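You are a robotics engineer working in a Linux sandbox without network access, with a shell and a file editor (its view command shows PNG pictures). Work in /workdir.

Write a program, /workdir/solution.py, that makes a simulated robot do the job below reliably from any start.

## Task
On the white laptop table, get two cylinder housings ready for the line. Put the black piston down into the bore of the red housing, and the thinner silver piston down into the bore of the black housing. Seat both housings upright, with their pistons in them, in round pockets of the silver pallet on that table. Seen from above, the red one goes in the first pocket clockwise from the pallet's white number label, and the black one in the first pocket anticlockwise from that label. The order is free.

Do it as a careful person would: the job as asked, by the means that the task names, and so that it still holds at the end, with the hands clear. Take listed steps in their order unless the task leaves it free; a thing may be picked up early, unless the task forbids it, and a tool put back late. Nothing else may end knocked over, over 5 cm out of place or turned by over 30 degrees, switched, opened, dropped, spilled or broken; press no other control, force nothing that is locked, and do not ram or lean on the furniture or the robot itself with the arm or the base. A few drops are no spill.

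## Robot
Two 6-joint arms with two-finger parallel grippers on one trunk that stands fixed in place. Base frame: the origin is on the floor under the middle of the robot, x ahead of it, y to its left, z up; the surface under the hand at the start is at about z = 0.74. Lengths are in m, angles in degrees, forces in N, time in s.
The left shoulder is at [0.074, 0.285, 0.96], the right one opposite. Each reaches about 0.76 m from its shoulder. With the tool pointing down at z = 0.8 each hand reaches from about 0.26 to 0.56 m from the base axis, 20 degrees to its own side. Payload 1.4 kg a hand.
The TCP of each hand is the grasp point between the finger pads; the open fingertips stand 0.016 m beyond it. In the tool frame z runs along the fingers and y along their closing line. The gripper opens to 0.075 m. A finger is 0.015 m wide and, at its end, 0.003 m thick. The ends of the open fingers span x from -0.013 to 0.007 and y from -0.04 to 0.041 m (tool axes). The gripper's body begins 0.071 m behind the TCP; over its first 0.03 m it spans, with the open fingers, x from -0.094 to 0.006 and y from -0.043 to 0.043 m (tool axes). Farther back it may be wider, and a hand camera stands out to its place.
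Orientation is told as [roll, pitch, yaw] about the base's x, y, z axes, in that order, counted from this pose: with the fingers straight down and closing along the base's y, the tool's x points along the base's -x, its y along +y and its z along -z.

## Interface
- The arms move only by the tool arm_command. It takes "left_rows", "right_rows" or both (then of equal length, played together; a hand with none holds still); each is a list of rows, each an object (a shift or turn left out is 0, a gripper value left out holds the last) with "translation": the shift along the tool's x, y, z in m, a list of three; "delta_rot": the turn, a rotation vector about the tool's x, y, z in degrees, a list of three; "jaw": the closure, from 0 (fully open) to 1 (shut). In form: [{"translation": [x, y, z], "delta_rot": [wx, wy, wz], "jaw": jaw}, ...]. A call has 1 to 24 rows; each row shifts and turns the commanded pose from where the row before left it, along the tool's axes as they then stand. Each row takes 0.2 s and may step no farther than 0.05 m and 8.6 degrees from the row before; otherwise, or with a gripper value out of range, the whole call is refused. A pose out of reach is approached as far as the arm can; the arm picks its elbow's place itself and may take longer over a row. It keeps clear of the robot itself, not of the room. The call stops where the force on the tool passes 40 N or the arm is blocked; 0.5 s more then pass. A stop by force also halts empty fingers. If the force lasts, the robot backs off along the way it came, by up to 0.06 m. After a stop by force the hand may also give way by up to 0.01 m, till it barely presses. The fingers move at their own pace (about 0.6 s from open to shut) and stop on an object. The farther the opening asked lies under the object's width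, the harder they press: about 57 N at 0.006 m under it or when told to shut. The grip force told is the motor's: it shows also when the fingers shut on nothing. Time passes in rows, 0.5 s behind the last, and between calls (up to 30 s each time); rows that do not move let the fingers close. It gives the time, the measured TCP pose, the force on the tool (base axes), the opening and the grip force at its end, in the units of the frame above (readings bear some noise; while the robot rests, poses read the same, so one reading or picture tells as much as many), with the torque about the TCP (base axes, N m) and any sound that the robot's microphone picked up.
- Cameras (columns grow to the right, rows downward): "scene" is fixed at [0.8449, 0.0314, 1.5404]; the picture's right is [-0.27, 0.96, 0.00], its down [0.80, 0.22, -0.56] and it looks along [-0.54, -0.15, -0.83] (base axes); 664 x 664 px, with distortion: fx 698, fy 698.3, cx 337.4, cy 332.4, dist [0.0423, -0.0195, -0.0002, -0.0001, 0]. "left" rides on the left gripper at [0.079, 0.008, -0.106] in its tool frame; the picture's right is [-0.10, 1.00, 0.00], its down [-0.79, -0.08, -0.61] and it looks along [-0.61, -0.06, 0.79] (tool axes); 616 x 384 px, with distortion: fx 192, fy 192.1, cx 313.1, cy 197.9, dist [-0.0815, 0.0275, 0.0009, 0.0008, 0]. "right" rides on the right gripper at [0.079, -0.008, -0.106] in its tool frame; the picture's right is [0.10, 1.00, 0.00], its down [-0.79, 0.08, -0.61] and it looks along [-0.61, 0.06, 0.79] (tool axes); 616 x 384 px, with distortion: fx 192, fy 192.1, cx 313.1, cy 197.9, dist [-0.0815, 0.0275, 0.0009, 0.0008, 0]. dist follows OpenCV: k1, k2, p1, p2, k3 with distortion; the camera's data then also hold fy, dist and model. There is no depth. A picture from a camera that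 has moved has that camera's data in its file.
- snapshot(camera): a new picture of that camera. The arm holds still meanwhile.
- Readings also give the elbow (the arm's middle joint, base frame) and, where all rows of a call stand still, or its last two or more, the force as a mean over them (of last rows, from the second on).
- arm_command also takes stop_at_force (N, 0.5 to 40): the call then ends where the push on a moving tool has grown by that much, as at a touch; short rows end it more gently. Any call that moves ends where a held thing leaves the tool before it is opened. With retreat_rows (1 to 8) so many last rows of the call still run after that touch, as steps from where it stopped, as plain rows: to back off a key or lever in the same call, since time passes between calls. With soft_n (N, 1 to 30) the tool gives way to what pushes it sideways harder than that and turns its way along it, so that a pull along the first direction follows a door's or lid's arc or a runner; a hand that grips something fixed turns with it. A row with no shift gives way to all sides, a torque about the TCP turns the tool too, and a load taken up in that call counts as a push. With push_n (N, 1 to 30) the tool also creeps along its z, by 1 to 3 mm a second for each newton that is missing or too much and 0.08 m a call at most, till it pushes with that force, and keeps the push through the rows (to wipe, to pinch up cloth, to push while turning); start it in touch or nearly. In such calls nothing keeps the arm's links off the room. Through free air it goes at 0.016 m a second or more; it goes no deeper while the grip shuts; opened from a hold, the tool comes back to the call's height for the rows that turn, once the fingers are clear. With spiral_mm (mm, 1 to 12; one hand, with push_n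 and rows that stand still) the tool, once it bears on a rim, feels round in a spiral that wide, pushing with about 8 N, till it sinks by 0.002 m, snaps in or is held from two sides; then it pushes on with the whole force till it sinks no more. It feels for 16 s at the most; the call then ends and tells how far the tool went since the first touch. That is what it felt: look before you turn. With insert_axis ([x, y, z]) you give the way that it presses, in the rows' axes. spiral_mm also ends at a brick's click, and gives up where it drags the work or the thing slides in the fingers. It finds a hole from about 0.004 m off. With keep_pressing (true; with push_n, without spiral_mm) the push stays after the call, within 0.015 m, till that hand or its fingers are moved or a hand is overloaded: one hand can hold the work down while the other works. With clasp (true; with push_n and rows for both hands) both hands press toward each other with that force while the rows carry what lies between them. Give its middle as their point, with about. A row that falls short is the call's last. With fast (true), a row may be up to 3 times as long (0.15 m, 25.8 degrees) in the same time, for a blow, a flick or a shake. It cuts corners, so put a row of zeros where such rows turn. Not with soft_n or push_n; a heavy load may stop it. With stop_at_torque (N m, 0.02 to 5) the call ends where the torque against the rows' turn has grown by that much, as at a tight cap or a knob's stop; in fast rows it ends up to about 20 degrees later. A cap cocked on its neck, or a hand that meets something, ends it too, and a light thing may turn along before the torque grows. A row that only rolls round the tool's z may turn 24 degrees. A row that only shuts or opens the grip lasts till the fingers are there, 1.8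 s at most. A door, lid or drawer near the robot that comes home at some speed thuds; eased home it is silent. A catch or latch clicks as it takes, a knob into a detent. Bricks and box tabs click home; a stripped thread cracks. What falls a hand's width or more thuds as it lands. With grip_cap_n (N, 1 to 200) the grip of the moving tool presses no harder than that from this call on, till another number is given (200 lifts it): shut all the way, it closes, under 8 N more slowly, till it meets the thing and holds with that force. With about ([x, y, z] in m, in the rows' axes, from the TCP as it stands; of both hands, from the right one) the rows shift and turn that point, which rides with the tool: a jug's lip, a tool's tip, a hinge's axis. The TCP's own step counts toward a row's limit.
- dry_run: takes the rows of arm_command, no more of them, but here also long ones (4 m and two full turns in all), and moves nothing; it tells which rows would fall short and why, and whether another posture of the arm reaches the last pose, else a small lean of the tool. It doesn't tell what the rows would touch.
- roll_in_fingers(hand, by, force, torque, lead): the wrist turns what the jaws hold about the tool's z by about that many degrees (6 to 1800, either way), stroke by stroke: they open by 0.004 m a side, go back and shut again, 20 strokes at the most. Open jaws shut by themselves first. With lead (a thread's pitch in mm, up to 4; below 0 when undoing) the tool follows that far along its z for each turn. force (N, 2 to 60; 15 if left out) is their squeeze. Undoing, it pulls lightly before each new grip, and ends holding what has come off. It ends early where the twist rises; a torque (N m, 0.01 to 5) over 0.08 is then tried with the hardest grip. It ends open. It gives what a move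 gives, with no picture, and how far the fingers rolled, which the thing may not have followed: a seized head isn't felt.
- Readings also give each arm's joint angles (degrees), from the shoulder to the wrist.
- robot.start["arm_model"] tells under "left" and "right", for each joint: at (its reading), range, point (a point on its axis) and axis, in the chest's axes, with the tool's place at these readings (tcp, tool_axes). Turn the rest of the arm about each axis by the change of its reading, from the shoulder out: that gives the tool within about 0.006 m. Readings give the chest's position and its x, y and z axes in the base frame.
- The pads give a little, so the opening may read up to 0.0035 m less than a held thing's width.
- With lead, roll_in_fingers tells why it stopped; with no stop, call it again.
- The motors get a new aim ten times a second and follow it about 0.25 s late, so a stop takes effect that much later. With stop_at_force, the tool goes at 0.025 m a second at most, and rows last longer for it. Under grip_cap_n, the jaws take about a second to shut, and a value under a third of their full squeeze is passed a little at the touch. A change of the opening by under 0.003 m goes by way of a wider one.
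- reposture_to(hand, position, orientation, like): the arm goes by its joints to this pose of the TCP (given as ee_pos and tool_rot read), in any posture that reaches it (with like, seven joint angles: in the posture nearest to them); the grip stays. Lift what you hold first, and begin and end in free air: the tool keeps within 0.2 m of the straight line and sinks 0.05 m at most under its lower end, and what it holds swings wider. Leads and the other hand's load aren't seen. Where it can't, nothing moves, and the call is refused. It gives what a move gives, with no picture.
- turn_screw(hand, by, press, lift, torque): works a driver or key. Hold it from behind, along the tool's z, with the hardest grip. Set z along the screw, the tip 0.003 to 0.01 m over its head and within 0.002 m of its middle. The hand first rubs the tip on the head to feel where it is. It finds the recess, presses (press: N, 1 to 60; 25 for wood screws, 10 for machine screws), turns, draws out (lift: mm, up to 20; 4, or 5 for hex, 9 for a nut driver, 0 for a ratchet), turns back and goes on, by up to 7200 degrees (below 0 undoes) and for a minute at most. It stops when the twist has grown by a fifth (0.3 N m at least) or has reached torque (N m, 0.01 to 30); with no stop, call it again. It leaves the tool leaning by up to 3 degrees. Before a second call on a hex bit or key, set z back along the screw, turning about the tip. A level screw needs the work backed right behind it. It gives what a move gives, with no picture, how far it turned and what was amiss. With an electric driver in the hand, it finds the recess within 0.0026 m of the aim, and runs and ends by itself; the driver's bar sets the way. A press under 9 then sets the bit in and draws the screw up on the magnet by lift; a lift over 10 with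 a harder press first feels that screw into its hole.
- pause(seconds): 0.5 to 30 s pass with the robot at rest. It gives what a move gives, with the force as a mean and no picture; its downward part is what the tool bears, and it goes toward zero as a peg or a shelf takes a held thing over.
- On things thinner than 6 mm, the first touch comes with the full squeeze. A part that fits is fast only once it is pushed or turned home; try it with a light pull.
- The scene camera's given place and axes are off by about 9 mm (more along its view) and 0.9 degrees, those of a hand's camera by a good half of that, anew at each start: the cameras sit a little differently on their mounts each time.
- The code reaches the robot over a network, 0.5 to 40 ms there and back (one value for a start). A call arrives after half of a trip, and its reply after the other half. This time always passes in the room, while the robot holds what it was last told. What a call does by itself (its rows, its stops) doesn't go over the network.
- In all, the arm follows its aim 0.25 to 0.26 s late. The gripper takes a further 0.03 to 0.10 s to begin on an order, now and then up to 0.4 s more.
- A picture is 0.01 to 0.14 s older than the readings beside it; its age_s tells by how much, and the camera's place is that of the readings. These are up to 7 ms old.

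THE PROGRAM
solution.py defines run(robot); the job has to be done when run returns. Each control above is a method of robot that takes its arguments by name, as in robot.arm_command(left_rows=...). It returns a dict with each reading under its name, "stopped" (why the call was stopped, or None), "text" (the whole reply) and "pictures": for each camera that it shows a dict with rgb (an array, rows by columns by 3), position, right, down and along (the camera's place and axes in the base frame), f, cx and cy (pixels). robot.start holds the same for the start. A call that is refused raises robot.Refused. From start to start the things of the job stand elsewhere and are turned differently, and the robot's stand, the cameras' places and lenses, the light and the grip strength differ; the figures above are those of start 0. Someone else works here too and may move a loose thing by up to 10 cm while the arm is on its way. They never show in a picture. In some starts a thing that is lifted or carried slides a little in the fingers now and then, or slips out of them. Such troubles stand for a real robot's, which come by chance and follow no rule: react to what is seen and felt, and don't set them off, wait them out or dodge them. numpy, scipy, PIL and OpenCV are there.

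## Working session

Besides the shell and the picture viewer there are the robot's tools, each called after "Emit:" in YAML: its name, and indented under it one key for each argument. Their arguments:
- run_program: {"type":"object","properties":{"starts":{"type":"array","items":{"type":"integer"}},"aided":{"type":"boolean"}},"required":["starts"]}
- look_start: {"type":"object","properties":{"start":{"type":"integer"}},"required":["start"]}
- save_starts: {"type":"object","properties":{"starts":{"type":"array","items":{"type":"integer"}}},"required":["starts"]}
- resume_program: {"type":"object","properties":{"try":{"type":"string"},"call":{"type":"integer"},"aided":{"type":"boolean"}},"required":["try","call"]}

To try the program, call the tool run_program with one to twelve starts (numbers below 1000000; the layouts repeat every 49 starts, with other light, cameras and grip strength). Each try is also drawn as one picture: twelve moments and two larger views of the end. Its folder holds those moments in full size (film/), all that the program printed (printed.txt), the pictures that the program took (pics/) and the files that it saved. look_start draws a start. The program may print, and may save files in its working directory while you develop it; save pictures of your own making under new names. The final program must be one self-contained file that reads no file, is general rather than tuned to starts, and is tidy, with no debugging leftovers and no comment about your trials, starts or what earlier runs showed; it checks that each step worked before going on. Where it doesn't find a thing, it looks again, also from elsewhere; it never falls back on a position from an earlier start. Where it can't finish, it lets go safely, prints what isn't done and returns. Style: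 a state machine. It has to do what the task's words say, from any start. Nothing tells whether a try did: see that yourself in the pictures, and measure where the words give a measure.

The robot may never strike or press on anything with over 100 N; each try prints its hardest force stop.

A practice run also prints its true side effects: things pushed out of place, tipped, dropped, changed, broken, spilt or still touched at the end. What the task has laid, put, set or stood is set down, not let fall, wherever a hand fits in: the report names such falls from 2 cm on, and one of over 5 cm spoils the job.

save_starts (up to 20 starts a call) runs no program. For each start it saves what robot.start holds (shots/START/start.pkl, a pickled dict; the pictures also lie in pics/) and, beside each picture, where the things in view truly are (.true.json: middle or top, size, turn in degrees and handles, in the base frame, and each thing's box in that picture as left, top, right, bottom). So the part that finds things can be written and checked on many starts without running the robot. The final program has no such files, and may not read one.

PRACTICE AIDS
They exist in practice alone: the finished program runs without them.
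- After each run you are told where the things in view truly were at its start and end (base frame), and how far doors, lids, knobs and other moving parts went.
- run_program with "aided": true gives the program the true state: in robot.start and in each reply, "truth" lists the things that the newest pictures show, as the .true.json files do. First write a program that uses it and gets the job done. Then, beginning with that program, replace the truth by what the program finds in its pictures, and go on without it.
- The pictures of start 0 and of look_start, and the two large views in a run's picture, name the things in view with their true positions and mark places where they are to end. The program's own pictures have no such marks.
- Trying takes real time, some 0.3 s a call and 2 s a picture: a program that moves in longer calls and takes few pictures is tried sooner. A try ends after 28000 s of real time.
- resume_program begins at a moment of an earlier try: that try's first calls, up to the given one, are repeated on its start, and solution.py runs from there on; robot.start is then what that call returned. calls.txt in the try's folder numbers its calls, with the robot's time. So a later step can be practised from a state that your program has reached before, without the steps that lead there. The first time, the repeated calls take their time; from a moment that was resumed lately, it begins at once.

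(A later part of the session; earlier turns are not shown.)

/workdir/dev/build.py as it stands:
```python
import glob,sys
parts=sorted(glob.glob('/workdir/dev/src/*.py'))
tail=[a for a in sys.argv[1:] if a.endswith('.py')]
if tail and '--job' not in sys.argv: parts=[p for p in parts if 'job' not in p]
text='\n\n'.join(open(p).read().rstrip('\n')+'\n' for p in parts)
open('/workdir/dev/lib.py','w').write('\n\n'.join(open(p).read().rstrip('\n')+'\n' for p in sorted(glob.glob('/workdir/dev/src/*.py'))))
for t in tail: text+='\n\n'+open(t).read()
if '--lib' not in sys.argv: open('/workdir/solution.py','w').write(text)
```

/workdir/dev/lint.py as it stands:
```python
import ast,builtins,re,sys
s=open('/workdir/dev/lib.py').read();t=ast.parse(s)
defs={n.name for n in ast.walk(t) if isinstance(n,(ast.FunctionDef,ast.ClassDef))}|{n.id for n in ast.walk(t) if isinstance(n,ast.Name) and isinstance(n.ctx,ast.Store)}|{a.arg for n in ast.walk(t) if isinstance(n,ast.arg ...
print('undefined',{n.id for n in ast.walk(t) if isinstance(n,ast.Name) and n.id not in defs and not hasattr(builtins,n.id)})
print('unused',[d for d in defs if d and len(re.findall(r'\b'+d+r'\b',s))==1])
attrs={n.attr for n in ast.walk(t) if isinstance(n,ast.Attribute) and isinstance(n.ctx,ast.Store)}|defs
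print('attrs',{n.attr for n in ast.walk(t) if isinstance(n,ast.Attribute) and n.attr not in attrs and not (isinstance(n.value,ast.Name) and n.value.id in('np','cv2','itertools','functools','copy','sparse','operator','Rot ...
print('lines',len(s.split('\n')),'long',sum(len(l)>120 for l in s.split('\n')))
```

```bash
cd /workdir/dev && ls; diff -rq src bak/src_052
```

```text
ap1.py
ap2.py
ap3.py
ap4.py
bak
brief.sh
build.py
cam.py
cells.pkl
cmds.py
common.py
crop.py
d1.py
d2.py
d3.py
d4.py
d5.py
d6.py
d7.py
dbg.py
dbgf.py
ds.py
e1.py
e2.py
e3.py
e4.py
e5.py
e6.py
ed.py
f1.py
f2.py
f3.py
f4.py
f5.py
f6.py
f7.py
false0.pkl
false1.pkl
finger.npy
fingfit.pkl
fit0.py
flow.sh
force.py
force2.py
force3.py
g1.py
g10.py
g11.py
g12.py
g13.py
g14.py
g15.py
g16.py
g2.py
g3.py
g4.py
g5.py
g6.py
g7.py
g8.py
g9.py
gs.py
h1.py
h2.py
h3.py
h4.py
hs.py
k1.py
kin.py
l1.py
l2.py
l3.py
l38.py
l39.py
l40.py
lay.py
lib.py
lidm.py
lidtest.py
lint.py
lo1.py
lp1.py
lp2.py
lp3.py
lp4.py
mounts.pkl
moves.py
mv.py
n1.py
n2.py
n3.py
nobent.py
o0.txt
o1.txt
p1.py
p2.py
p3.py
p4.py
palavg.npy
palavg.py
pl.py
plot.py
ps.py
ps2.py
ps3.py
push.py
q1.py
q10.py
q11.py
q12.py
q13.py
q14.py
q2.py
q3.py
q4.py
q5.py
q6.py
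q7.pkl
q7.py
q8.py
q9.py
r1.py
r2.py
r3.py
r4.py
r5.py
r6.py
reach.py
seg.sh
shove.py
sim.py
slides.sh
sp0.py
sp1.py
sp2.py
sp3.py
sp4.py
sp5.py
sp6.py
sp7.py
sp8.py
sq.py
sq2.py
sq3.py
sq4.py
src
st.py
summ.py
sv.py
t1.py
t2.py
t3.py
t4.py
t5.py
tt.py
u1.py
u2.py
u3.py
u4.py
u5.py
v1.py
v2.py
v3.py
viz.py
w1.py
w2.py
w3.py
w4.py
x1.py
x2.py
x3.py
x4.py
x5.py
x6.py
xlib.py
Files src/10_kinematics.py and bak/src_052/10_kinematics.py differ
Files src/40_arm.py and bak/src_052/40_arm.py differ
Files src/60_plan.py and bak/src_052/60_plan.py differ
Files src/65_watch.py and bak/src_052/65_watch.py differ
Files src/70_job.py and bak/src_052/70_job.py differ
```

```bash
cd /workdir/dev && python build.py && python lint.py; diff /workdir/solution.py bak/solution_clean_048.py; cp /workdir/solution.py bak/solution_clean_053_candidate.py; cp bak/solution_clean_048.py /workdir/solution.py
```

```text
undefined set()
unused ['__str__']
attrs {'argmax', 'argmin', 'inv', 'pop', 'Refused', 'any', 'uniform', 'items', 'as_euler', 'snapshot', 'min', 'normal', 'lstsq', 'as_rotvec', 'svd', 'get', 'solve', 'reduce', 'swapaxes', 'mean', 'as_matrix', 'sort', 'arm_command', 'reposture_to', 'T', 'tolist', 'norm', 'choice', '__name__', 'reshape', 'issuperset', 'append', 'default_rng', 'add', 'intersection', 'suppress', 'flat', 'ravel', 'discard', 'max', 'astype', 'sum', 'clip'}
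lines 2476 long 0
165,169c165,166
< def solve_joints(base, poses, straightest=None):
<     """Elbow-up joint angles for a tool pose or an array of them.
< 
<     Where the arm is too short they are nan, unless the elbow's `straightest` angle is given: then it stretches so far.
<     """
---
> def solve_joints(base, poses, stretch=False):
>     """Elbow-up joint angles for a tool pose or an array of them; where the arm is too short, nan or stretched out."""
179c176
<     forearm, crook = length(FOREARM), np.arctan2(FOREARM[2], FOREARM[0])
---
>     forearm = length(FOREARM)
181,182c178
<     bend = np.arccos(np.clip(cosine, -1, 1))
<     bend = np.where(np.abs(cosine) <= 1, bend, np.nan) if straightest is None else np.maximum(bend, straightest - crook)
---
>     bend = np.arccos(np.clip(cosine, -1, 1) if stretch else np.where(np.abs(cosine) <= 1, cosine, np.nan))
184c180
<     elbow = bend + crook
---
>     elbow = bend + np.arctan2(FOREARM[2], FOREARM[0])
697c693
< SWING, SHOULDER, ELBOW, WRIST_YAW, ROLL = 0, 1, 2, 4, 5
---
> SWING, SHOULDER, WRIST_YAW, ROLL = 0, 1, 4, 5
727c723
<         self.read = solve_joints(self.shoulder, frame(reply[self.side + "_ee_pos"], rotation), straightest=0)
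---
>         self.read = solve_joints(self.shoulder, frame(reply[self.side + "_ee_pos"], rotation), stretch=True)
744c740
<         joints = solve_joints(self.base, tool, JOINT_LOW[ELBOW] + self.offsets[ELBOW])
---
>         joints = solve_joints(self.base, tool, stretch=True)
1241,1243c1237,1239
< # The open fingers straddle an edge of the laptop's lid. The far pad draws it forward and the near fingertip pushes
< # it back: for each way, the point of the tool that touches, and the point of the lid if that were at its corner.
< LID_TOUCHES = {-1: np.array([(0, 37.5, -14), (-9, 245, 7)]) * MM, 1: np.array([(0, -37.5, 16), (-25, 228, -5)]) * MM}
---
> # The open fingers straddle the top of the laptop's lid. The far pad draws it forward and the near fingertip pushes
> # it back: for each way, the point of the tool and the point of the lid that touch.
> LID_TOUCHES = {-1: np.array([(0, 37.5, -14), (0, 245, 7)]) * MM, 1: np.array([(0, -37.5, 16), (0, 228, -5)]) * MM}
1443c1439
<         upright = solve_joints(self.arm.base, frame(target, turns(Z, spins)) @ inverse(hold), straightest=0)
---
>         upright = solve_joints(self.arm.base, frame(target, turns(Z, spins)) @ inverse(hold), stretch=True)
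1491c1487
<         """The best way to swing the laptop's lid from one angle to another, by its top or else its side; or None."""
---
>         """The best way to swing the laptop's lid from one angle to another, or None."""
1493,1499c1489,1492
<         on_tool, (side, top, face) = LID_TOUCHES[way]
<         spots = np.r_[grid(np.arange(-330, -20, 20) * MM, [top], [face]), grid([side], [0.14, 0.155, 0.17], [face])]
<         numbers, leans, rolls = grid(range(len(spots)), np.arange(15, 46, 3) * DEG, [-1, 1]).T
<         on_lid = spots[numbers.astype(int)]
<         lower = top - on_lid[:, 1]
<         strokes = Stroke(turns(Y, 85 * DEG * (lower > 0)) @ tool_axes(-90 * DEG, leans, rolls * 90 * DEG),
<                          on_tool + np.outer(rolls - 1, on_tool * Y), on_lid)
---
>         along, leans, sides = grid(np.arange(-330, -20, 20) * MM, np.arange(15, 46, 3) * DEG, [-1, 1]).T
>         on_tool, on_lid = LID_TOUCHES[way]
>         strokes = Stroke(tool_axes(-90 * DEG, leans, sides * 90 * DEG), on_tool + np.outer(sides - 1, on_tool * Y),
>                          on_lid + np.outer(along, X))
1502,1503c1495,1496
<         costs = self.close_strain(np.array(tools), FULL_OPEN, without=[Screen], near_lid=True).max(0)
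<         best = np.argmin(costs + 10 * leans ** 2 + 20 * (lower > 0) + 150 * lower)
---
>         costs = self.close_strain(np.array(tools), FULL_OPEN, without=[Screen], near_lid=True).max(0) + 10 * leans ** 2
>         best = costs.argmin()
1716c1709
<         world, steps, angles = self.world, span(18 * MM, 3 * MM), np.arange(40, 136, 5) * DEG
---
>         world, steps, angles = self.world, span(18 * MM, 3 * MM), np.arange(55, 136, 5) * DEG
1753,1756d1745
<         sight = unit(part.middle(fit.pose) - view.eye)
<         nearer = (middle - part.middle(fit.pose)) @ sight
<         if not anew and sight[2] > -0.4 and nearer > 4 * MM:
<             fit.pose = shifted(fit.pose, nearer * sight)        # seen from low down, edges behind it add to its size
1865,1866c1854
< # Tipped to the first angle, the laptop's lid overhangs no part; at the second, the arm can pass over it.
< LID_TIPS, LID_TOLERANCE = np.radians([78, 50]), 4 * DEG
---
> LID_TIPPED, LID_TOLERANCE = 78 * DEG, 4 * DEG                        # tipped so, the laptop's lid overhangs no part
2211c2199
<         """Close the fingers, on a piston gently at first; their opening tells whether they have the part."""
---
>         """Close the fingers; their opening tells whether they have the part."""
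2215,2220c2203,2204
<         if part.kind == "piston":
<             arm.set_opening(part.grip_width - 2.3 * MM)
<         by_its_edge = arm.width < part.grip_width - 1.3 * MM        # squeezed so, it would shoot out
<         if not by_its_edge:
<             arm.set_opening(0)
<         if by_its_edge or not self.has_part():
---
>         arm.set_opening(0)
>         if not self.has_part():
2377,2384c2361,2364
<         part, tipped = self.part, copy.copy(self.world)
<         self.lid_goal = angle = self.world.laptop.angle
<         for goal in LID_TIPS:
<             if self.planner.stroke(angle, goal) and self.planner.stroke(goal, angle):
<                 self.lid_goal, tipped.laptop = goal, Laptop(goal)
<                 if part not in tipped.parts or Planner(self.arm, tipped).grasp(part, 0, False).cost < RISKY_GRASP:
<                     break
<         self.outlooks[part] = 0
---
>         angle = self.world.laptop.angle
>         both_ways = self.planner.stroke(angle, LID_TIPPED) and self.planner.stroke(LID_TIPPED, angle)
>         self.lid_goal = LID_TIPPED if both_ways else angle
>         self.outlooks[self.part] = 0
2396,2397c2376,2377
<                 break
<         return self.swing_lid if self.lid_home and self.lid_to_swing else self.choose
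---
>                 return self.swing_lid if self.lid_to_swing else self.choose
>         return self.choose
2400c2380
<         """Put the open fingers astride an edge of the laptop's lid and swing it, as far as the arm's readings say."""
---
>         """Put the open fingers astride the top of the laptop's lid and swing it, as far as the arm's readings say."""
```

```bash
cd /workdir/dev && cat src/60_plan.py
```

```text
# ---------------------------------------------------------------- planning
# A hold is the pose of a held part in the tool frame. The pads keep the part's axis in their plane, so a
# hold has one angle, its lean: how far the fingers lean from the vertical when the part is upright.

OPENING = {"housing": 56 * MM, "piston": 24 * MM}
RELEASE = {"housing": 56 * MM, "piston": 12 * MM}                   # wider, fingers in a bore would grip it from inside
FINGERTIP_Z = 16 * MM
FAR, NEAR, AT_PART = range(3)                                       # the stops on the way to a grasp
STAND_OFFS = np.array([60, 28, 0]) * MM

# Spheres (x, y, z, radius in mm) that fill a finger, with y counted outward from its pad, and the hand.
FINGER_SPHERES = np.array(
    [(x, size, z, size) for xs, z, size in (((-1, 5), 14.5, 1.7), ((-7, -1, 4.5), 8, 2.3), ((-16, -6, 4), 0, 2.8),
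                                            ((-25, -11, 3), -11, 4), ((-35, -16, 2), -24, 5.5), ((-49, -24, 0), -39, 8),
                                            ((-84, -62, -32, -2), -57, 11)) for x in xs]) * MM
HAND_SPHERES = np.array(
    [(x, y, -77, 11) for x in (-83, -63, -43, -23, -3) for y in (-33, -11, 11, 33) if abs(y) > 20 or abs(x + 43) > 30]
    + [(x, y, z, 3) for x in (-91, 4) for y in (-40, 40) for z in (-73, -84)]
    + [(-44, 0, z, 31) for z in (-105, -130)] + [(-80, 0, -96, 17)] + [(x, 0, -124, 7) for x in range(0, 75, 15)]) * MM
CAMERA_SPHERE = np.array([0, 0, -18, 19]) * MM

# A part goes into its hole tilted: it lands short of the hole and slides toward its low edge till that edge
# finds the far wall. Each step gives its foot's place ahead of and above the pocket's floor or the bore's mouth,
# and the share of the tilt. From the landing on they aim beyond what the part can reach, so the soft arm presses.
SLIDES = {"housing": np.array([(-7, 14, 1), (-7, 1, 1), (0, -1, 1), (7, -2, 1), (3, -5, 0)]) * [MM, MM, 1],
          "piston": np.array([(-6, 10, 1), (-6, -3, 1), (1, -6, 1), (4, -10, 1), (0.5, -10, 0.35)]) * [MM, MM, 1]}
SLIDE_TILTS = {"housing": {8: 0, -8: 8}, "piston": {20: 0, 12: 0.3, 28: 0.3, -14: 7}}         # degrees: cost
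SKEWS = {"housing": np.radians([0, 8]), "piston": np.radians([0, 8, 16, 25, 35, 45])}
CLEAR_OF_DISC = np.radians([-80, 125])                              # at other leans the pads meet a piston's disc first
DETOUR_COST = 6.0
# The ranges of a bent grasp: the tool's azimuth, lean and roll; where the pads meet the part, across and from their
# tips; the slant of the first draw back; and the shift and the turn of the second.
BENT_GRASP = np.r_[np.radians([(-200, 200), (0, 75), (-200, 200)]), np.array([(-7, 3), (3, 6)]) * MM,
                   np.radians([(-80, 80)]), np.array([(-70, 70), (-70, 70), (0, 70)]) * MM, np.radians([(-25, 25)] * 3)]
HARD_GRASP, RISKY_GRASP, HOPELESS_GRASP = 6.0, 12.0, 60.0           # costs
# The open fingers straddle an edge of the laptop's lid. The far pad draws it forward and the near fingertip pushes
# it back: for each way, the point of the tool that touches, and the point of the lid if that were at its corner.
LID_TOUCHES = {-1: np.array([(0, 37.5, -14), (-9, 245, 7)]) * MM, 1: np.array([(0, -37.5, 16), (-25, 228, -5)]) * MM}
LID_PLAY = 4 * DEG                                                  # how far short of the lid the fingers come and go


def skew_cost(part, skew):
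    return (skew / (12 * DEG if part.kind == "piston" else 9 * DEG)) ** 2


def lean_of(axes_in_tool):
    return np.arctan2(-axes_in_tool[..., 0], -axes_in_tool[..., 2])


def hold_with(origin, lean):
    return frame(origin, tool_axes(0, lean, 0).T)


def squared_up(part, hold):
    """The hold as the closed pads make it: centred between them, with the part's axis in their plane."""
    turned = hold_with(np.zeros(3), lean_of(hold[:3, 2]))
    return shifted(turned, carry(hold, part.grip_point) * [1, 0, 1] - carry(turned, part.grip_point))


def finger_height(hold):
    """How far the fingertips stay above the foot of a held part."""
    return carry(inverse(hold), Fingers.corners)[:, 2].min()


def load_spheres(part, hold):
    """Spheres that fill a held part, in the tool frame."""
    size = 4 * MM
    around = (part.radius - size) * heading(np.arange(8) * 45 * DEG)
    levels = (size,) if part.kind == "piston" else (size, part.height - size)
    points = np.vstack([around + z * Z for z in levels])
    return np.c_[carry(hold, points), np.full(len(points), size)]


@dataclass
class Grasp:
    cost: float
    stops: np.ndarray           # poses of the tool on the way in, counted from the part's grip point

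    @property
    def axes(self):
        return self.stops[..., AT_PART, :3, :3]

    def tool(self, part, pose, stop=AT_PART):
        return shifted(self.stops[..., stop, :, :], carry(pose, part.grip_point))


@dataclass
class Slide:
    cost: float
    spin: float                 # bearing of the hand
    plane: float                # bearing of the plane in which the arm bends
    tilt: float

    def tool(self, hold, target, step):
        ahead, up, share = step
        origin = target + np.asarray(np.sign(self.tilt) * ahead)[..., None] * heading(self.plane) + up * Z
        axes = turns(Z, self.plane) @ turns(Y, share * self.tilt) @ turns(Z, self.spin - self.plane)
        return frame(origin, axes) @ inverse(hold)

    def progress(self, foot, target):
        """How far a part's foot is ahead of and above the target."""
        return np.sign(self.tilt) * (foot - target) @ heading(self.plane), (foot - target)[2]


@dataclass
class SetDown:
    cost: float
    pose: np.ndarray            # of the part as it touches the table


@dataclass
class Stroke:
    axes: np.ndarray            # of the tool in the cell's frame, while the lid is upright
    on_tool: np.ndarray
    on_lid: np.ndarray

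    def tool(self, cell, angle, clear=0.0):
        """The tool's pose for an angle of the lid, with which it turns a little; `clear` draws it back."""
        axes = turns(X, 0.3 * (angle - 90 * DEG)) @ self.axes
        touch = carry(Laptop(angle).lid, self.on_lid)
        return cell @ frame(touch - np.einsum("...ij,...j", axes, self.on_tool + clear * Z), axes)

    def angle(self, cell, tool):
        """The angle of the lid if the finger bears on it."""
        touch = carry(inverse(cell) @ tool, self.on_tool) - Laptop.hinge
        return bearing(touch[1:]) - bearing(self.on_lid[1:])


class Planner:
    """Chooses poses and ways for one arm that keep clear of all that the world holds."""

    def __init__(self, arm, world):
        self.arm, self.world = arm, world

    def strain(self, postures, opening, margins, without=(), load=np.zeros((0, 4)), near_lid=False):
        """Cost of postures for coming near things and joint limits; infinite where they touch or are out of reach.

        `margins` are the gaps wished for at the fingers with their load, and at the rest of the arm.
        """
        costs = joint_strain(postures - self.arm.offsets[:6])
        for stop in self.arm.stopped_at:
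            costs += 4 * np.nan_to_num(np.exp(-0.5 * (length(postures - stop) / (8 * DEG)) ** 2))
        valid = np.isfinite(costs)
        links = link_frames(self.arm.base, postures[valid])
        fingers = [(FINGER_SPHERES + [0, opening / 2, 0, 0]) * [1, side, 1, 1] for side in (-1, 1)]
        camera = np.r_[carry(self.arm.mount, CAMERA_SPHERE[:3]), CAMERA_SPHERE[3]]
        forearm = [(x, 0, FOREARM[2], 0.048) for x in np.linspace(0, FOREARM[0], 5)]
        wrist = [(0, 0, 0, 0.046)] + [(WRIST_LINK, 0, z, 0.036) for z in (0, 0.03, 0.058)]
        groups = [(links[-1], np.vstack([*fingers, load]), margins[0]),
                  (links[-1], np.vstack([HAND_SPHERES, camera]), margins[1]),
                  (links[2], np.array(forearm), margins[1]), (links[3], np.array(wrist), margins[1])]
        zones = [self.world.station_zone()] + [self.world.lid_zone()] * (not near_lid)
        solids = [TABLE, *self.world.obstacles(without), *zones]
        lack = np.zeros((len(solids), valid.sum()))
        for (origins, axes), spheres, wished in groups:
            middle = spheres[:, :3].mean(0)
            size = (length(spheres[:, :3] - middle) + spheres[:, 3]).max()
            for solid, worst in zip(solids, lack):
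                near = solid.distance(origins + axes @ middle) < size + wished
                gaps = solid.distance(origins[near, None] + spheres[:, :3] @ axes[near].swapaxes(1, 2)) - spheres[:, 3]
                worst[near] = np.maximum(worst[near], 1 - gaps.min(1) / wished)
        costs[valid] += np.sum(3 * lack ** 2 + 30 * (lack - 0.7).clip(0) + 1000 * (lack - 1).clip(0), 0)
        return costs

    def close_strain(self, tools, opening, most=25, **options):
        """The strain of tool poses for work close to things, with a preference for a straight wrist."""
        postures = solve_joints(self.arm.base, tools)
        costs = self.strain(postures, opening, (8 * MM, 20 * MM), **options)
        costs += np.nan_to_num(0.5 * postures[..., WRIST_YAW] ** 2 + 0.15 * postures[..., ROLL] ** 2)
        return np.where(costs < most, costs, np.inf)

    def way(self, goal, margin, load):
        """Postures from here to a goal, or None. Where the direct way is narrow, the arm is lifted at the shoulder."""
        start, best = self.arm.joints, None
        strain = functools.partial(self.strain, opening=self.arm.width, margins=(margin, margin + 10 * MM), load=load)
        at_start, at_goal = strain(np.array([start, goal]))
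        least = 1.2 * max(50, at_start, np.nan_to_num(at_goal, posinf=0))
        for lift in np.outer([0, 20, 40, 60], np.eye(6)[SHOULDER]) * DEG:
            corners = [start, start - lift, goal - lift, goal] if lift.any() else [start, goal]
            postures, worst = self.way_through(corners, strain)
            if worst < least:
                best, least = postures, worst - 3
            if least < 8:
                break
        return best

    def way_through(self, corners, strain):
        """The straight way in joint angles through postures, raised or drawn in where need be; and its worst strain."""
        arm = self.arm
        stretches = [arm.rows_to(start, end, 0.55) for start, end in zip(corners, corners[1:])]
        line = np.vstack([corners[0], *stretches, corners[-1]])
        rises = np.array([0, 10, 20, 32, 46, 62, 80, 100, 125, 155, 190, 230]) * MM
        pulls = np.array([0, 20, 45, 80, 125]) * MM
        shifts = rises[:, None, None] * Z - pulls[:, None] * heading(line[:, SWING])[:, None, None]
        tools = shifted(tool_pose(arm.base, line)[:, None, None], shifts)
        postures = solve_joints(arm.base, tools)
        postures[:, 0, 0] = line
        costs = strain(postures)
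        costs[[0, -1], 0, 0] = 0
        nodes, edges = np.arange(costs.size).reshape(costs.shape), []
        for step in itertools.product((0, 1), (-1, 0, 1), (-1, 0, 1)):
            here, there = (tuple(slice(max(sign * d, 0), n + min(sign * d, 0)) for d, n in zip(step, costs.shape))
                           for sign in (-1, 1))
            distance = length(tools[there][..., :3, 3] - tools[here][..., :3, 3]) + 0.01
            weight = distance * (1 + costs[here] + costs[there])
            edges.append(np.stack([weight, nodes[here], nodes[there]]).reshape(3, -1))
        weights, starts, ends = np.hstack(edges)[:, np.isfinite(np.hstack(edges)[0])]
        graph = sparse.csr_matrix((weights, (starts.astype(int), ends.astype(int))), (costs.size,) * 2)
        before, route = dijkstra(graph, indices=0, return_predecessors=True)[1], [nodes[-1, 0, 0]]
        while route[-1] > 0:
            route.append(before[route[-1]])
        if route[-1] < 0:
            return None, np.inf
        return list(postures.reshape(-1, 6)[route[-2::-1]]), costs.flat[route].max()

    def viewpoint(self, target, distance, lean, roll, side, margin, load):
        """A posture from which the hand's camera sees a place from about this distance, or None.

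        `side` is how far the hand is wished to point aside from the line from the shoulder to the place.
        """
        arm = self.arm
        rolls = [0] if len(load) else span(60 * DEG, 30 * DEG)
        aside, leans, rolled, farther = grid(span(90 * DEG, 15 * DEG), np.arange(-20, 51, 5) * DEG, rolls,
                                             [1, 1.2, 1.5, 1.9]).T
        axes = tool_axes(bearing(target - arm.base) + aside, leans, roll + rolled)
        sights = (axes @ unit(np.array([-0.33, 0, 1]))) * distance * farther[:, None]
        postures = solve_joints(arm.base, frame(target - sights - axes @ arm.mount[:3, 3], axes))
        costs = self.strain(postures, arm.width, (margin, margin), load=load)
        costs += (aside - side) ** 2 + 3 * (leans - lean) ** 2 + 3 * rolled ** 2 + 2 * (farther - 1)
        costs += 12 * screened(self.world.obstacles(), target - sights, target)
        return postures[costs.argmin()] if costs.min() < 16 else None

    def slide(self, part, hold):
        """The best way to slide a part that is held so into its place, or None."""
        target = self.entry(part)
        aside, tilts = grid(span(100 * DEG, 10 * DEG), list(SLIDE_TILTS[part.kind])).T
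        spins = bearing(target - self.arm.base) + aside
        upright = solve_joints(self.arm.base, frame(target, turns(Z, spins)) @ inverse(hold), straightest=0)
        planes = np.nan_to_num(upright[:, SWING])
        slides, steps = Slide(0, spins, planes, tilts * DEG), SLIDES[part.kind]
        sunk = steps[-1] * [0, part.kind == "piston", 1]
        without = [part, self.world.housing_for.get(part)]
        costs = np.max([self.close_strain(slides.tool(hold, target, step), OPENING[part.kind], without=without)
                        for step in (steps[0] + [0, 0.02, 0], steps[0], steps[0] + [0.015, -0.009, 0], sunk)], 0)
        lean = lean_of(hold[:3, 2]) - tilts * DEG
        costs += [SLIDE_TILTS[part.kind][tilt] for tilt in tilts] + 2 * (lean - 15 * DEG) ** 2 + 0.5 * aside ** 2
        costs += (min(lean_of(hold[:3, 2]) / DEG + 8, 0) / 6) ** 2      # the camera would look along the part's axis
        best = costs.argmin()
        return Slide(costs[best], spins[best], planes[best], tilts[best] * DEG) if np.isfinite(costs[best]) else None

    def entry(self, part):
        """The place from which the steps of a part's slide are counted."""
        seat = self.world.seat(part)[:3, 3]
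        return seat if part.kind == "housing" else seat + (RED_HOUSING.height - BORE_FLOOR) * Z

    def free_spots(self, part):
        """A few places on the table, well within reach, where a part can be set down and taken again."""
        spots = carry(self.world.cell, grid(np.arange(0.06, 0.35, 0.02), np.arange(-0.06, 0.39, 0.02), [0.005]))
        gaps = np.min([solid.distance(spots) for solid in self.world.obstacles([part])], 0) - part.radius
        costs = 30 * (0.05 - gaps).clip(0) + 6 * np.abs(length((spots - self.arm.base)[:, :2]) - 0.41)
        chosen = []
        for spot in spots[np.argsort(costs)][np.sort(costs) < 1.5]:
            if all(length(spot - other) > 0.07 for other in chosen):
                chosen.append(spot)
        return chosen[:4]

    def set_down(self, part, hold):
        """The best way to put a held part on the table: so that it comes to stand upright, or else on its side."""
        lying = part.lying_tilt
        options = [(tilt * DEG, (tilt / 20) ** 2) for tilt in range(-30, 31, 10)]
        options += [(-lying, DETOUR_COST), (lying, DETOUR_COST)]
        poses, costs = [], []
        for rank, spot in enumerate(self.free_spots(part)):
            for (tilt, cost), aside in itertools.product(options, span(150 * DEG, 30 * DEG)):
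                axes = turn((bearing(spot - self.arm.base) + aside) * Z) @ turn(tilt * Y)
                poses.append(frame(part.resting(spot, axes[:, 2], TABLE_Z)[:3, 3], axes))
                costs.append(cost + 0.1 * rank + (abs(tilt) == lying) * abs(np.cos(aside)))
        if not poses:
            return None
        tools = np.array(poses) @ inverse(hold)
        costs += np.max([self.close_strain(shifted(tools, up * Z), OPENING[part.kind], without=[part])
                         for up in (0, 0.04)], 0)
        return SetDown(costs.min(), poses[costs.argmin()]) if np.isfinite(costs.min()) else None

    def stroke(self, start, goal):
        """The best way to swing the laptop's lid from one angle to another, by its top or else its side; or None."""
        way = np.sign(goal - start)
        on_tool, (side, top, face) = LID_TOUCHES[way]
        spots = np.r_[grid(np.arange(-330, -20, 20) * MM, [top], [face]), grid([side], [0.14, 0.155, 0.17], [face])]
        numbers, leans, rolls = grid(range(len(spots)), np.arange(15, 46, 3) * DEG, [-1, 1]).T
        on_lid = spots[numbers.astype(int)]
        lower = top - on_lid[:, 1]
        strokes = Stroke(turns(Y, 85 * DEG * (lower > 0)) @ tool_axes(-90 * DEG, leans, rolls * 90 * DEG),
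                         on_tool + np.outer(rolls - 1, on_tool * Y), on_lid)
        tools = [strokes.tool(self.world.cell, angle, clear)
                 for angle in np.linspace(start - way * LID_PLAY, goal, 5) for clear in (0, STAND_OFFS[FAR])]
        costs = self.close_strain(np.array(tools), FULL_OPEN, without=[Screen], near_lid=True).max(0)
        best = np.argmin(costs + 10 * leans ** 2 + 20 * (lower > 0) + 150 * lower)
        if np.isfinite(costs[best]):
            return Stroke(strokes.axes[best], strokes.on_tool[best], strokes.on_lid[best])
        return None

    def blindness(self, tools, place, opening):
        """For each pose of the tool, the share of a small thing at a place that the hand's camera would not see."""
        in_tool = (ball(place, 8 * MM) - tools[:, None, :3, 3]) @ tools[:, :3, :3]
        behind_things = screened(self.world.obstacles(), (tools @ self.arm.mount)[:, :3, 3], place)
        return np.maximum(behind_things, 1 - self.arm.would_show(in_tool, opening).mean(-1))

    def brushing(self, part, motions):
        """For each motion of a part from where it rests, the cost of how much nearer that brings it to other things."""
        foot = carry(self.world.parts[part], 0.5 * part.cylinders[0][2] * Z)
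        moved = motions[..., :3, :3] @ foot + motions[..., :3, 3]
        near = [solid for solid in self.world.obstacles([part]) if solid.distance(foot) < 0.15]
        nearer = [min(solid.distance(foot), part.radius + 4 * MM) - solid.distance(moved) for solid in [TABLE, *near]]
        return 3 * (np.max(nearer, 0).clip(0) / (4 * MM)) ** 2

    def grasp_costs(self, part, grasps, most=25):
        """What each of an array of grasps costs at the part, on the way in and out, for a poor view and if skew."""
        pose, opening = self.world.parts[part], OPENING[part.kind]
        strain = functools.partial(self.close_strain, most=most, without=[part], near_lid=True)
        costs = strain(grasps.tool(part, pose), opening)
        if part.kind == "piston":
            costs[np.digitize(lean_of(pose[:3, 2] @ grasps.axes), CLEAR_OF_DISC) != 1] = np.inf
        left = np.isfinite(costs)
        if left.any():
            far, near, at_part = (grasps.tool(part, pose, stop)[left] for stop in (FAR, NEAR, AT_PART))
            way_in = np.array([between(at_part, near, 0.5), *(between(near, far, third / 3) for third in range(3))])
            costs[left] = (np.maximum(costs[left], strain(at_part, part.grip_width))
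                           + 0.7 * strain(way_in, opening).max(0) + 0.3 * strain(far, opening, near_lid=False)
                           + self.brushing(part, np.r_[way_in, far[None]] @ np.linalg.inv(at_part)).max(0)
                           + 1.5 * self.blindness(near, part.middle(pose), opening)
                           + 12 * self.blindness(far, part.middle(pose), opening))
        for failed in self.world.failed_grips[part]:
            costs += 1.5 * np.exp(4 * (np.sum(grasps.axes * failed, (1, 2)) - 3))
        return costs + skew_cost(part, np.arcsin(grasps.axes[:, :, 1] @ pose[:3, 2]))

    def grasps(self, part, skew):
        """For each lean at which a part can be taken, the best straight grasp whose closing line is so skew to it."""
        pose, found = self.world.parts[part], {}
        aside, leans, skews = grid(span(175 * DEG, 7 * DEG), span(145 * DEG, 5 * DEG), sorted({-skew, skew})).T
        spins = bearing(pose[:3, 3] - self.arm.base) + aside
        axes = upright_to(pose[:3, 2]) @ turns(Z, spins) @ turns(X, skews) @ tool_axes(0, leans, 0)
        downward = axes[:, 2, 2] < -0.45
        axes, leans = axes[downward, None], leans[downward]
        for (bite, shallow), slant in itertools.product(((6 * MM, 0), (3 * MM, 1.5)), (0, 3)):
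            away = unit(Z - slant * axes[..., 2] - axes[..., 1] * axes[..., 2:, 1])
            stops = frame(STAND_OFFS[:, None] * away - axes[..., 2] * (FINGERTIP_Z - bite), axes)
            costs = self.grasp_costs(part, Grasp(0, stops)) + shallow + 0.07 * slant
            for index in np.flatnonzero(np.isfinite(costs)):
                if leans[index] not in found or costs[index] < found[leans[index]].cost:
                    found[leans[index]] = Grasp(costs[index], stops[index])
        return sorted(found.values(), key=lambda grasp: grasp.cost)

    def bent_grasps(self, part, choices):
        """The grasps and bent ways in that rows of choices, within BENT_GRASP, stand for; each with its cost."""
        azimuth, lean, roll, off_middle, bite, slant = choices[:, :6].T
        axes = tool_axes(azimuth, lean, roll)
        at_part = frame(-off_middle[:, None] * axes[..., 0] - (FINGERTIP_Z - bite)[:, None] * axes[..., 2], axes)
        near = shifted(at_part, -STAND_OFFS[NEAR] * (axes @ turns(Y, slant))[..., 2])
        grasps = Grasp(0, np.stack([twisted(near, choices[:, 6:]), near, at_part], 1))
        costs = self.grasp_costs(part, grasps, np.inf)
        costs += 0.5 * (6 * MM - bite) / MM + (off_middle / (4 * MM)) ** 2 + np.sum(choices[:, 9:] ** 2, 1) / 0.3
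        return replace(grasps, cost=costs)

    def bent_grasp(self, part, seed):
        """A grasp for a narrow place, found by scattering tries ever more closely round the best ones so far."""
        random, (low, high) = np.random.default_rng(seed), BENT_GRASP.T
        choices = random.uniform(low, high, (40000, len(low)))
        for spread in np.geomspace(0.15, 0.01, 30):
            grasps = self.bent_grasps(part, choices)
            order = np.argsort(grasps.cost)[:25]
            steps = random.normal(0, spread, (500, len(low))) * (high - low) * (random.random((500, len(low))) < 0.35)
            choices = np.r_[choices[order], (random.choice(choices[order], 500) + steps).clip(low, high)]
        return Grasp(grasps.cost[order[0]], grasps.stops[order[0]])

    def pinch(self, part, pose):
        """The best grasp of the very end of a piston that is in its bore; of infinite cost if none will do."""
        aside, leans = grid(span(90 * DEG, 15 * DEG), np.arange(0, 51, 5) * DEG).T
        axes = tool_axes(bearing(pose[:3, 3] - self.arm.base) + aside, leans, 0)[:, None]
        stops = frame(STAND_OFFS[:, None] * Z - axes @ [2 * MM, 0, FINGERTIP_Z - MM], axes)
        tools = np.array([Grasp(0, stops).tool(part, pose, stop) for stop in (FAR, AT_PART)])
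        costs = self.close_strain(tools, OPENING[part.kind], without=[part, self.world.housing_for[part]]).max(0)
        best = np.argmin(costs + 3 * leans)
        return Grasp(costs[best], stops[best])

    def onward(self, part, hold, detour):
        """The better of sliding a held part into its place and setting it down for a new grip, or None."""
        slide = self.slide(part, hold)
        if slide and slide.cost < detour:
            return slide
        down = self.set_down(part, hold)
        steps = [slide, down and replace(down, cost=down.cost + detour)]
        return min(filter(None, steps), key=lambda step: step.cost, default=None)

    def with_onward(self, part, grasp, detour):
        """The grasp with the cost of the best putting down that it allows added to its own."""
        pose = self.world.parts[part]
        step = self.onward(part, squared_up(part, inverse(grasp.tool(part, pose)) @ pose), detour)
        return replace(grasp, cost=grasp.cost + (step.cost if step else np.inf))

    def grasp(self, part, detour, bent_too):
        """The grasp that is best together with the putting down that it allows; of infinite cost if none will do."""
        best, by_cost = Grasp(np.inf, None), operator.attrgetter("cost")
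        for skew in SKEWS[part.kind]:
            for grasp in self.grasps(part, skew) if skew_cost(part, skew) + 1 < best.cost else []:
                if grasp.cost < best.cost:
                    best = min(best, self.with_onward(part, grasp, detour), key=by_cost)
        if bent_too and best.cost > HARD_GRASP + detour:
            grasp = min((self.bent_grasp(part, seed) for seed in range(3)), key=by_cost)
            if grasp.cost < HOPELESS_GRASP:
                best = min(best, self.with_onward(part, grasp, detour), key=by_cost)
        return best

    def still_suits(self, grasp, part, planned):
        """Whether a grasp that was planned for one pose of a part will do for the pose that it has now."""
        pose = self.world.parts[part]
        if length(pose[:3, 3] - planned[:3, 3]) > 20 * MM or angle_between(pose[:3, 2], planned[:3, 2]) > 6 * DEG:
            return False
        return self.grasp_costs(part, replace(grasp, stops=grasp.stops[None]), np.inf)[0] < grasp.cost + 3
```

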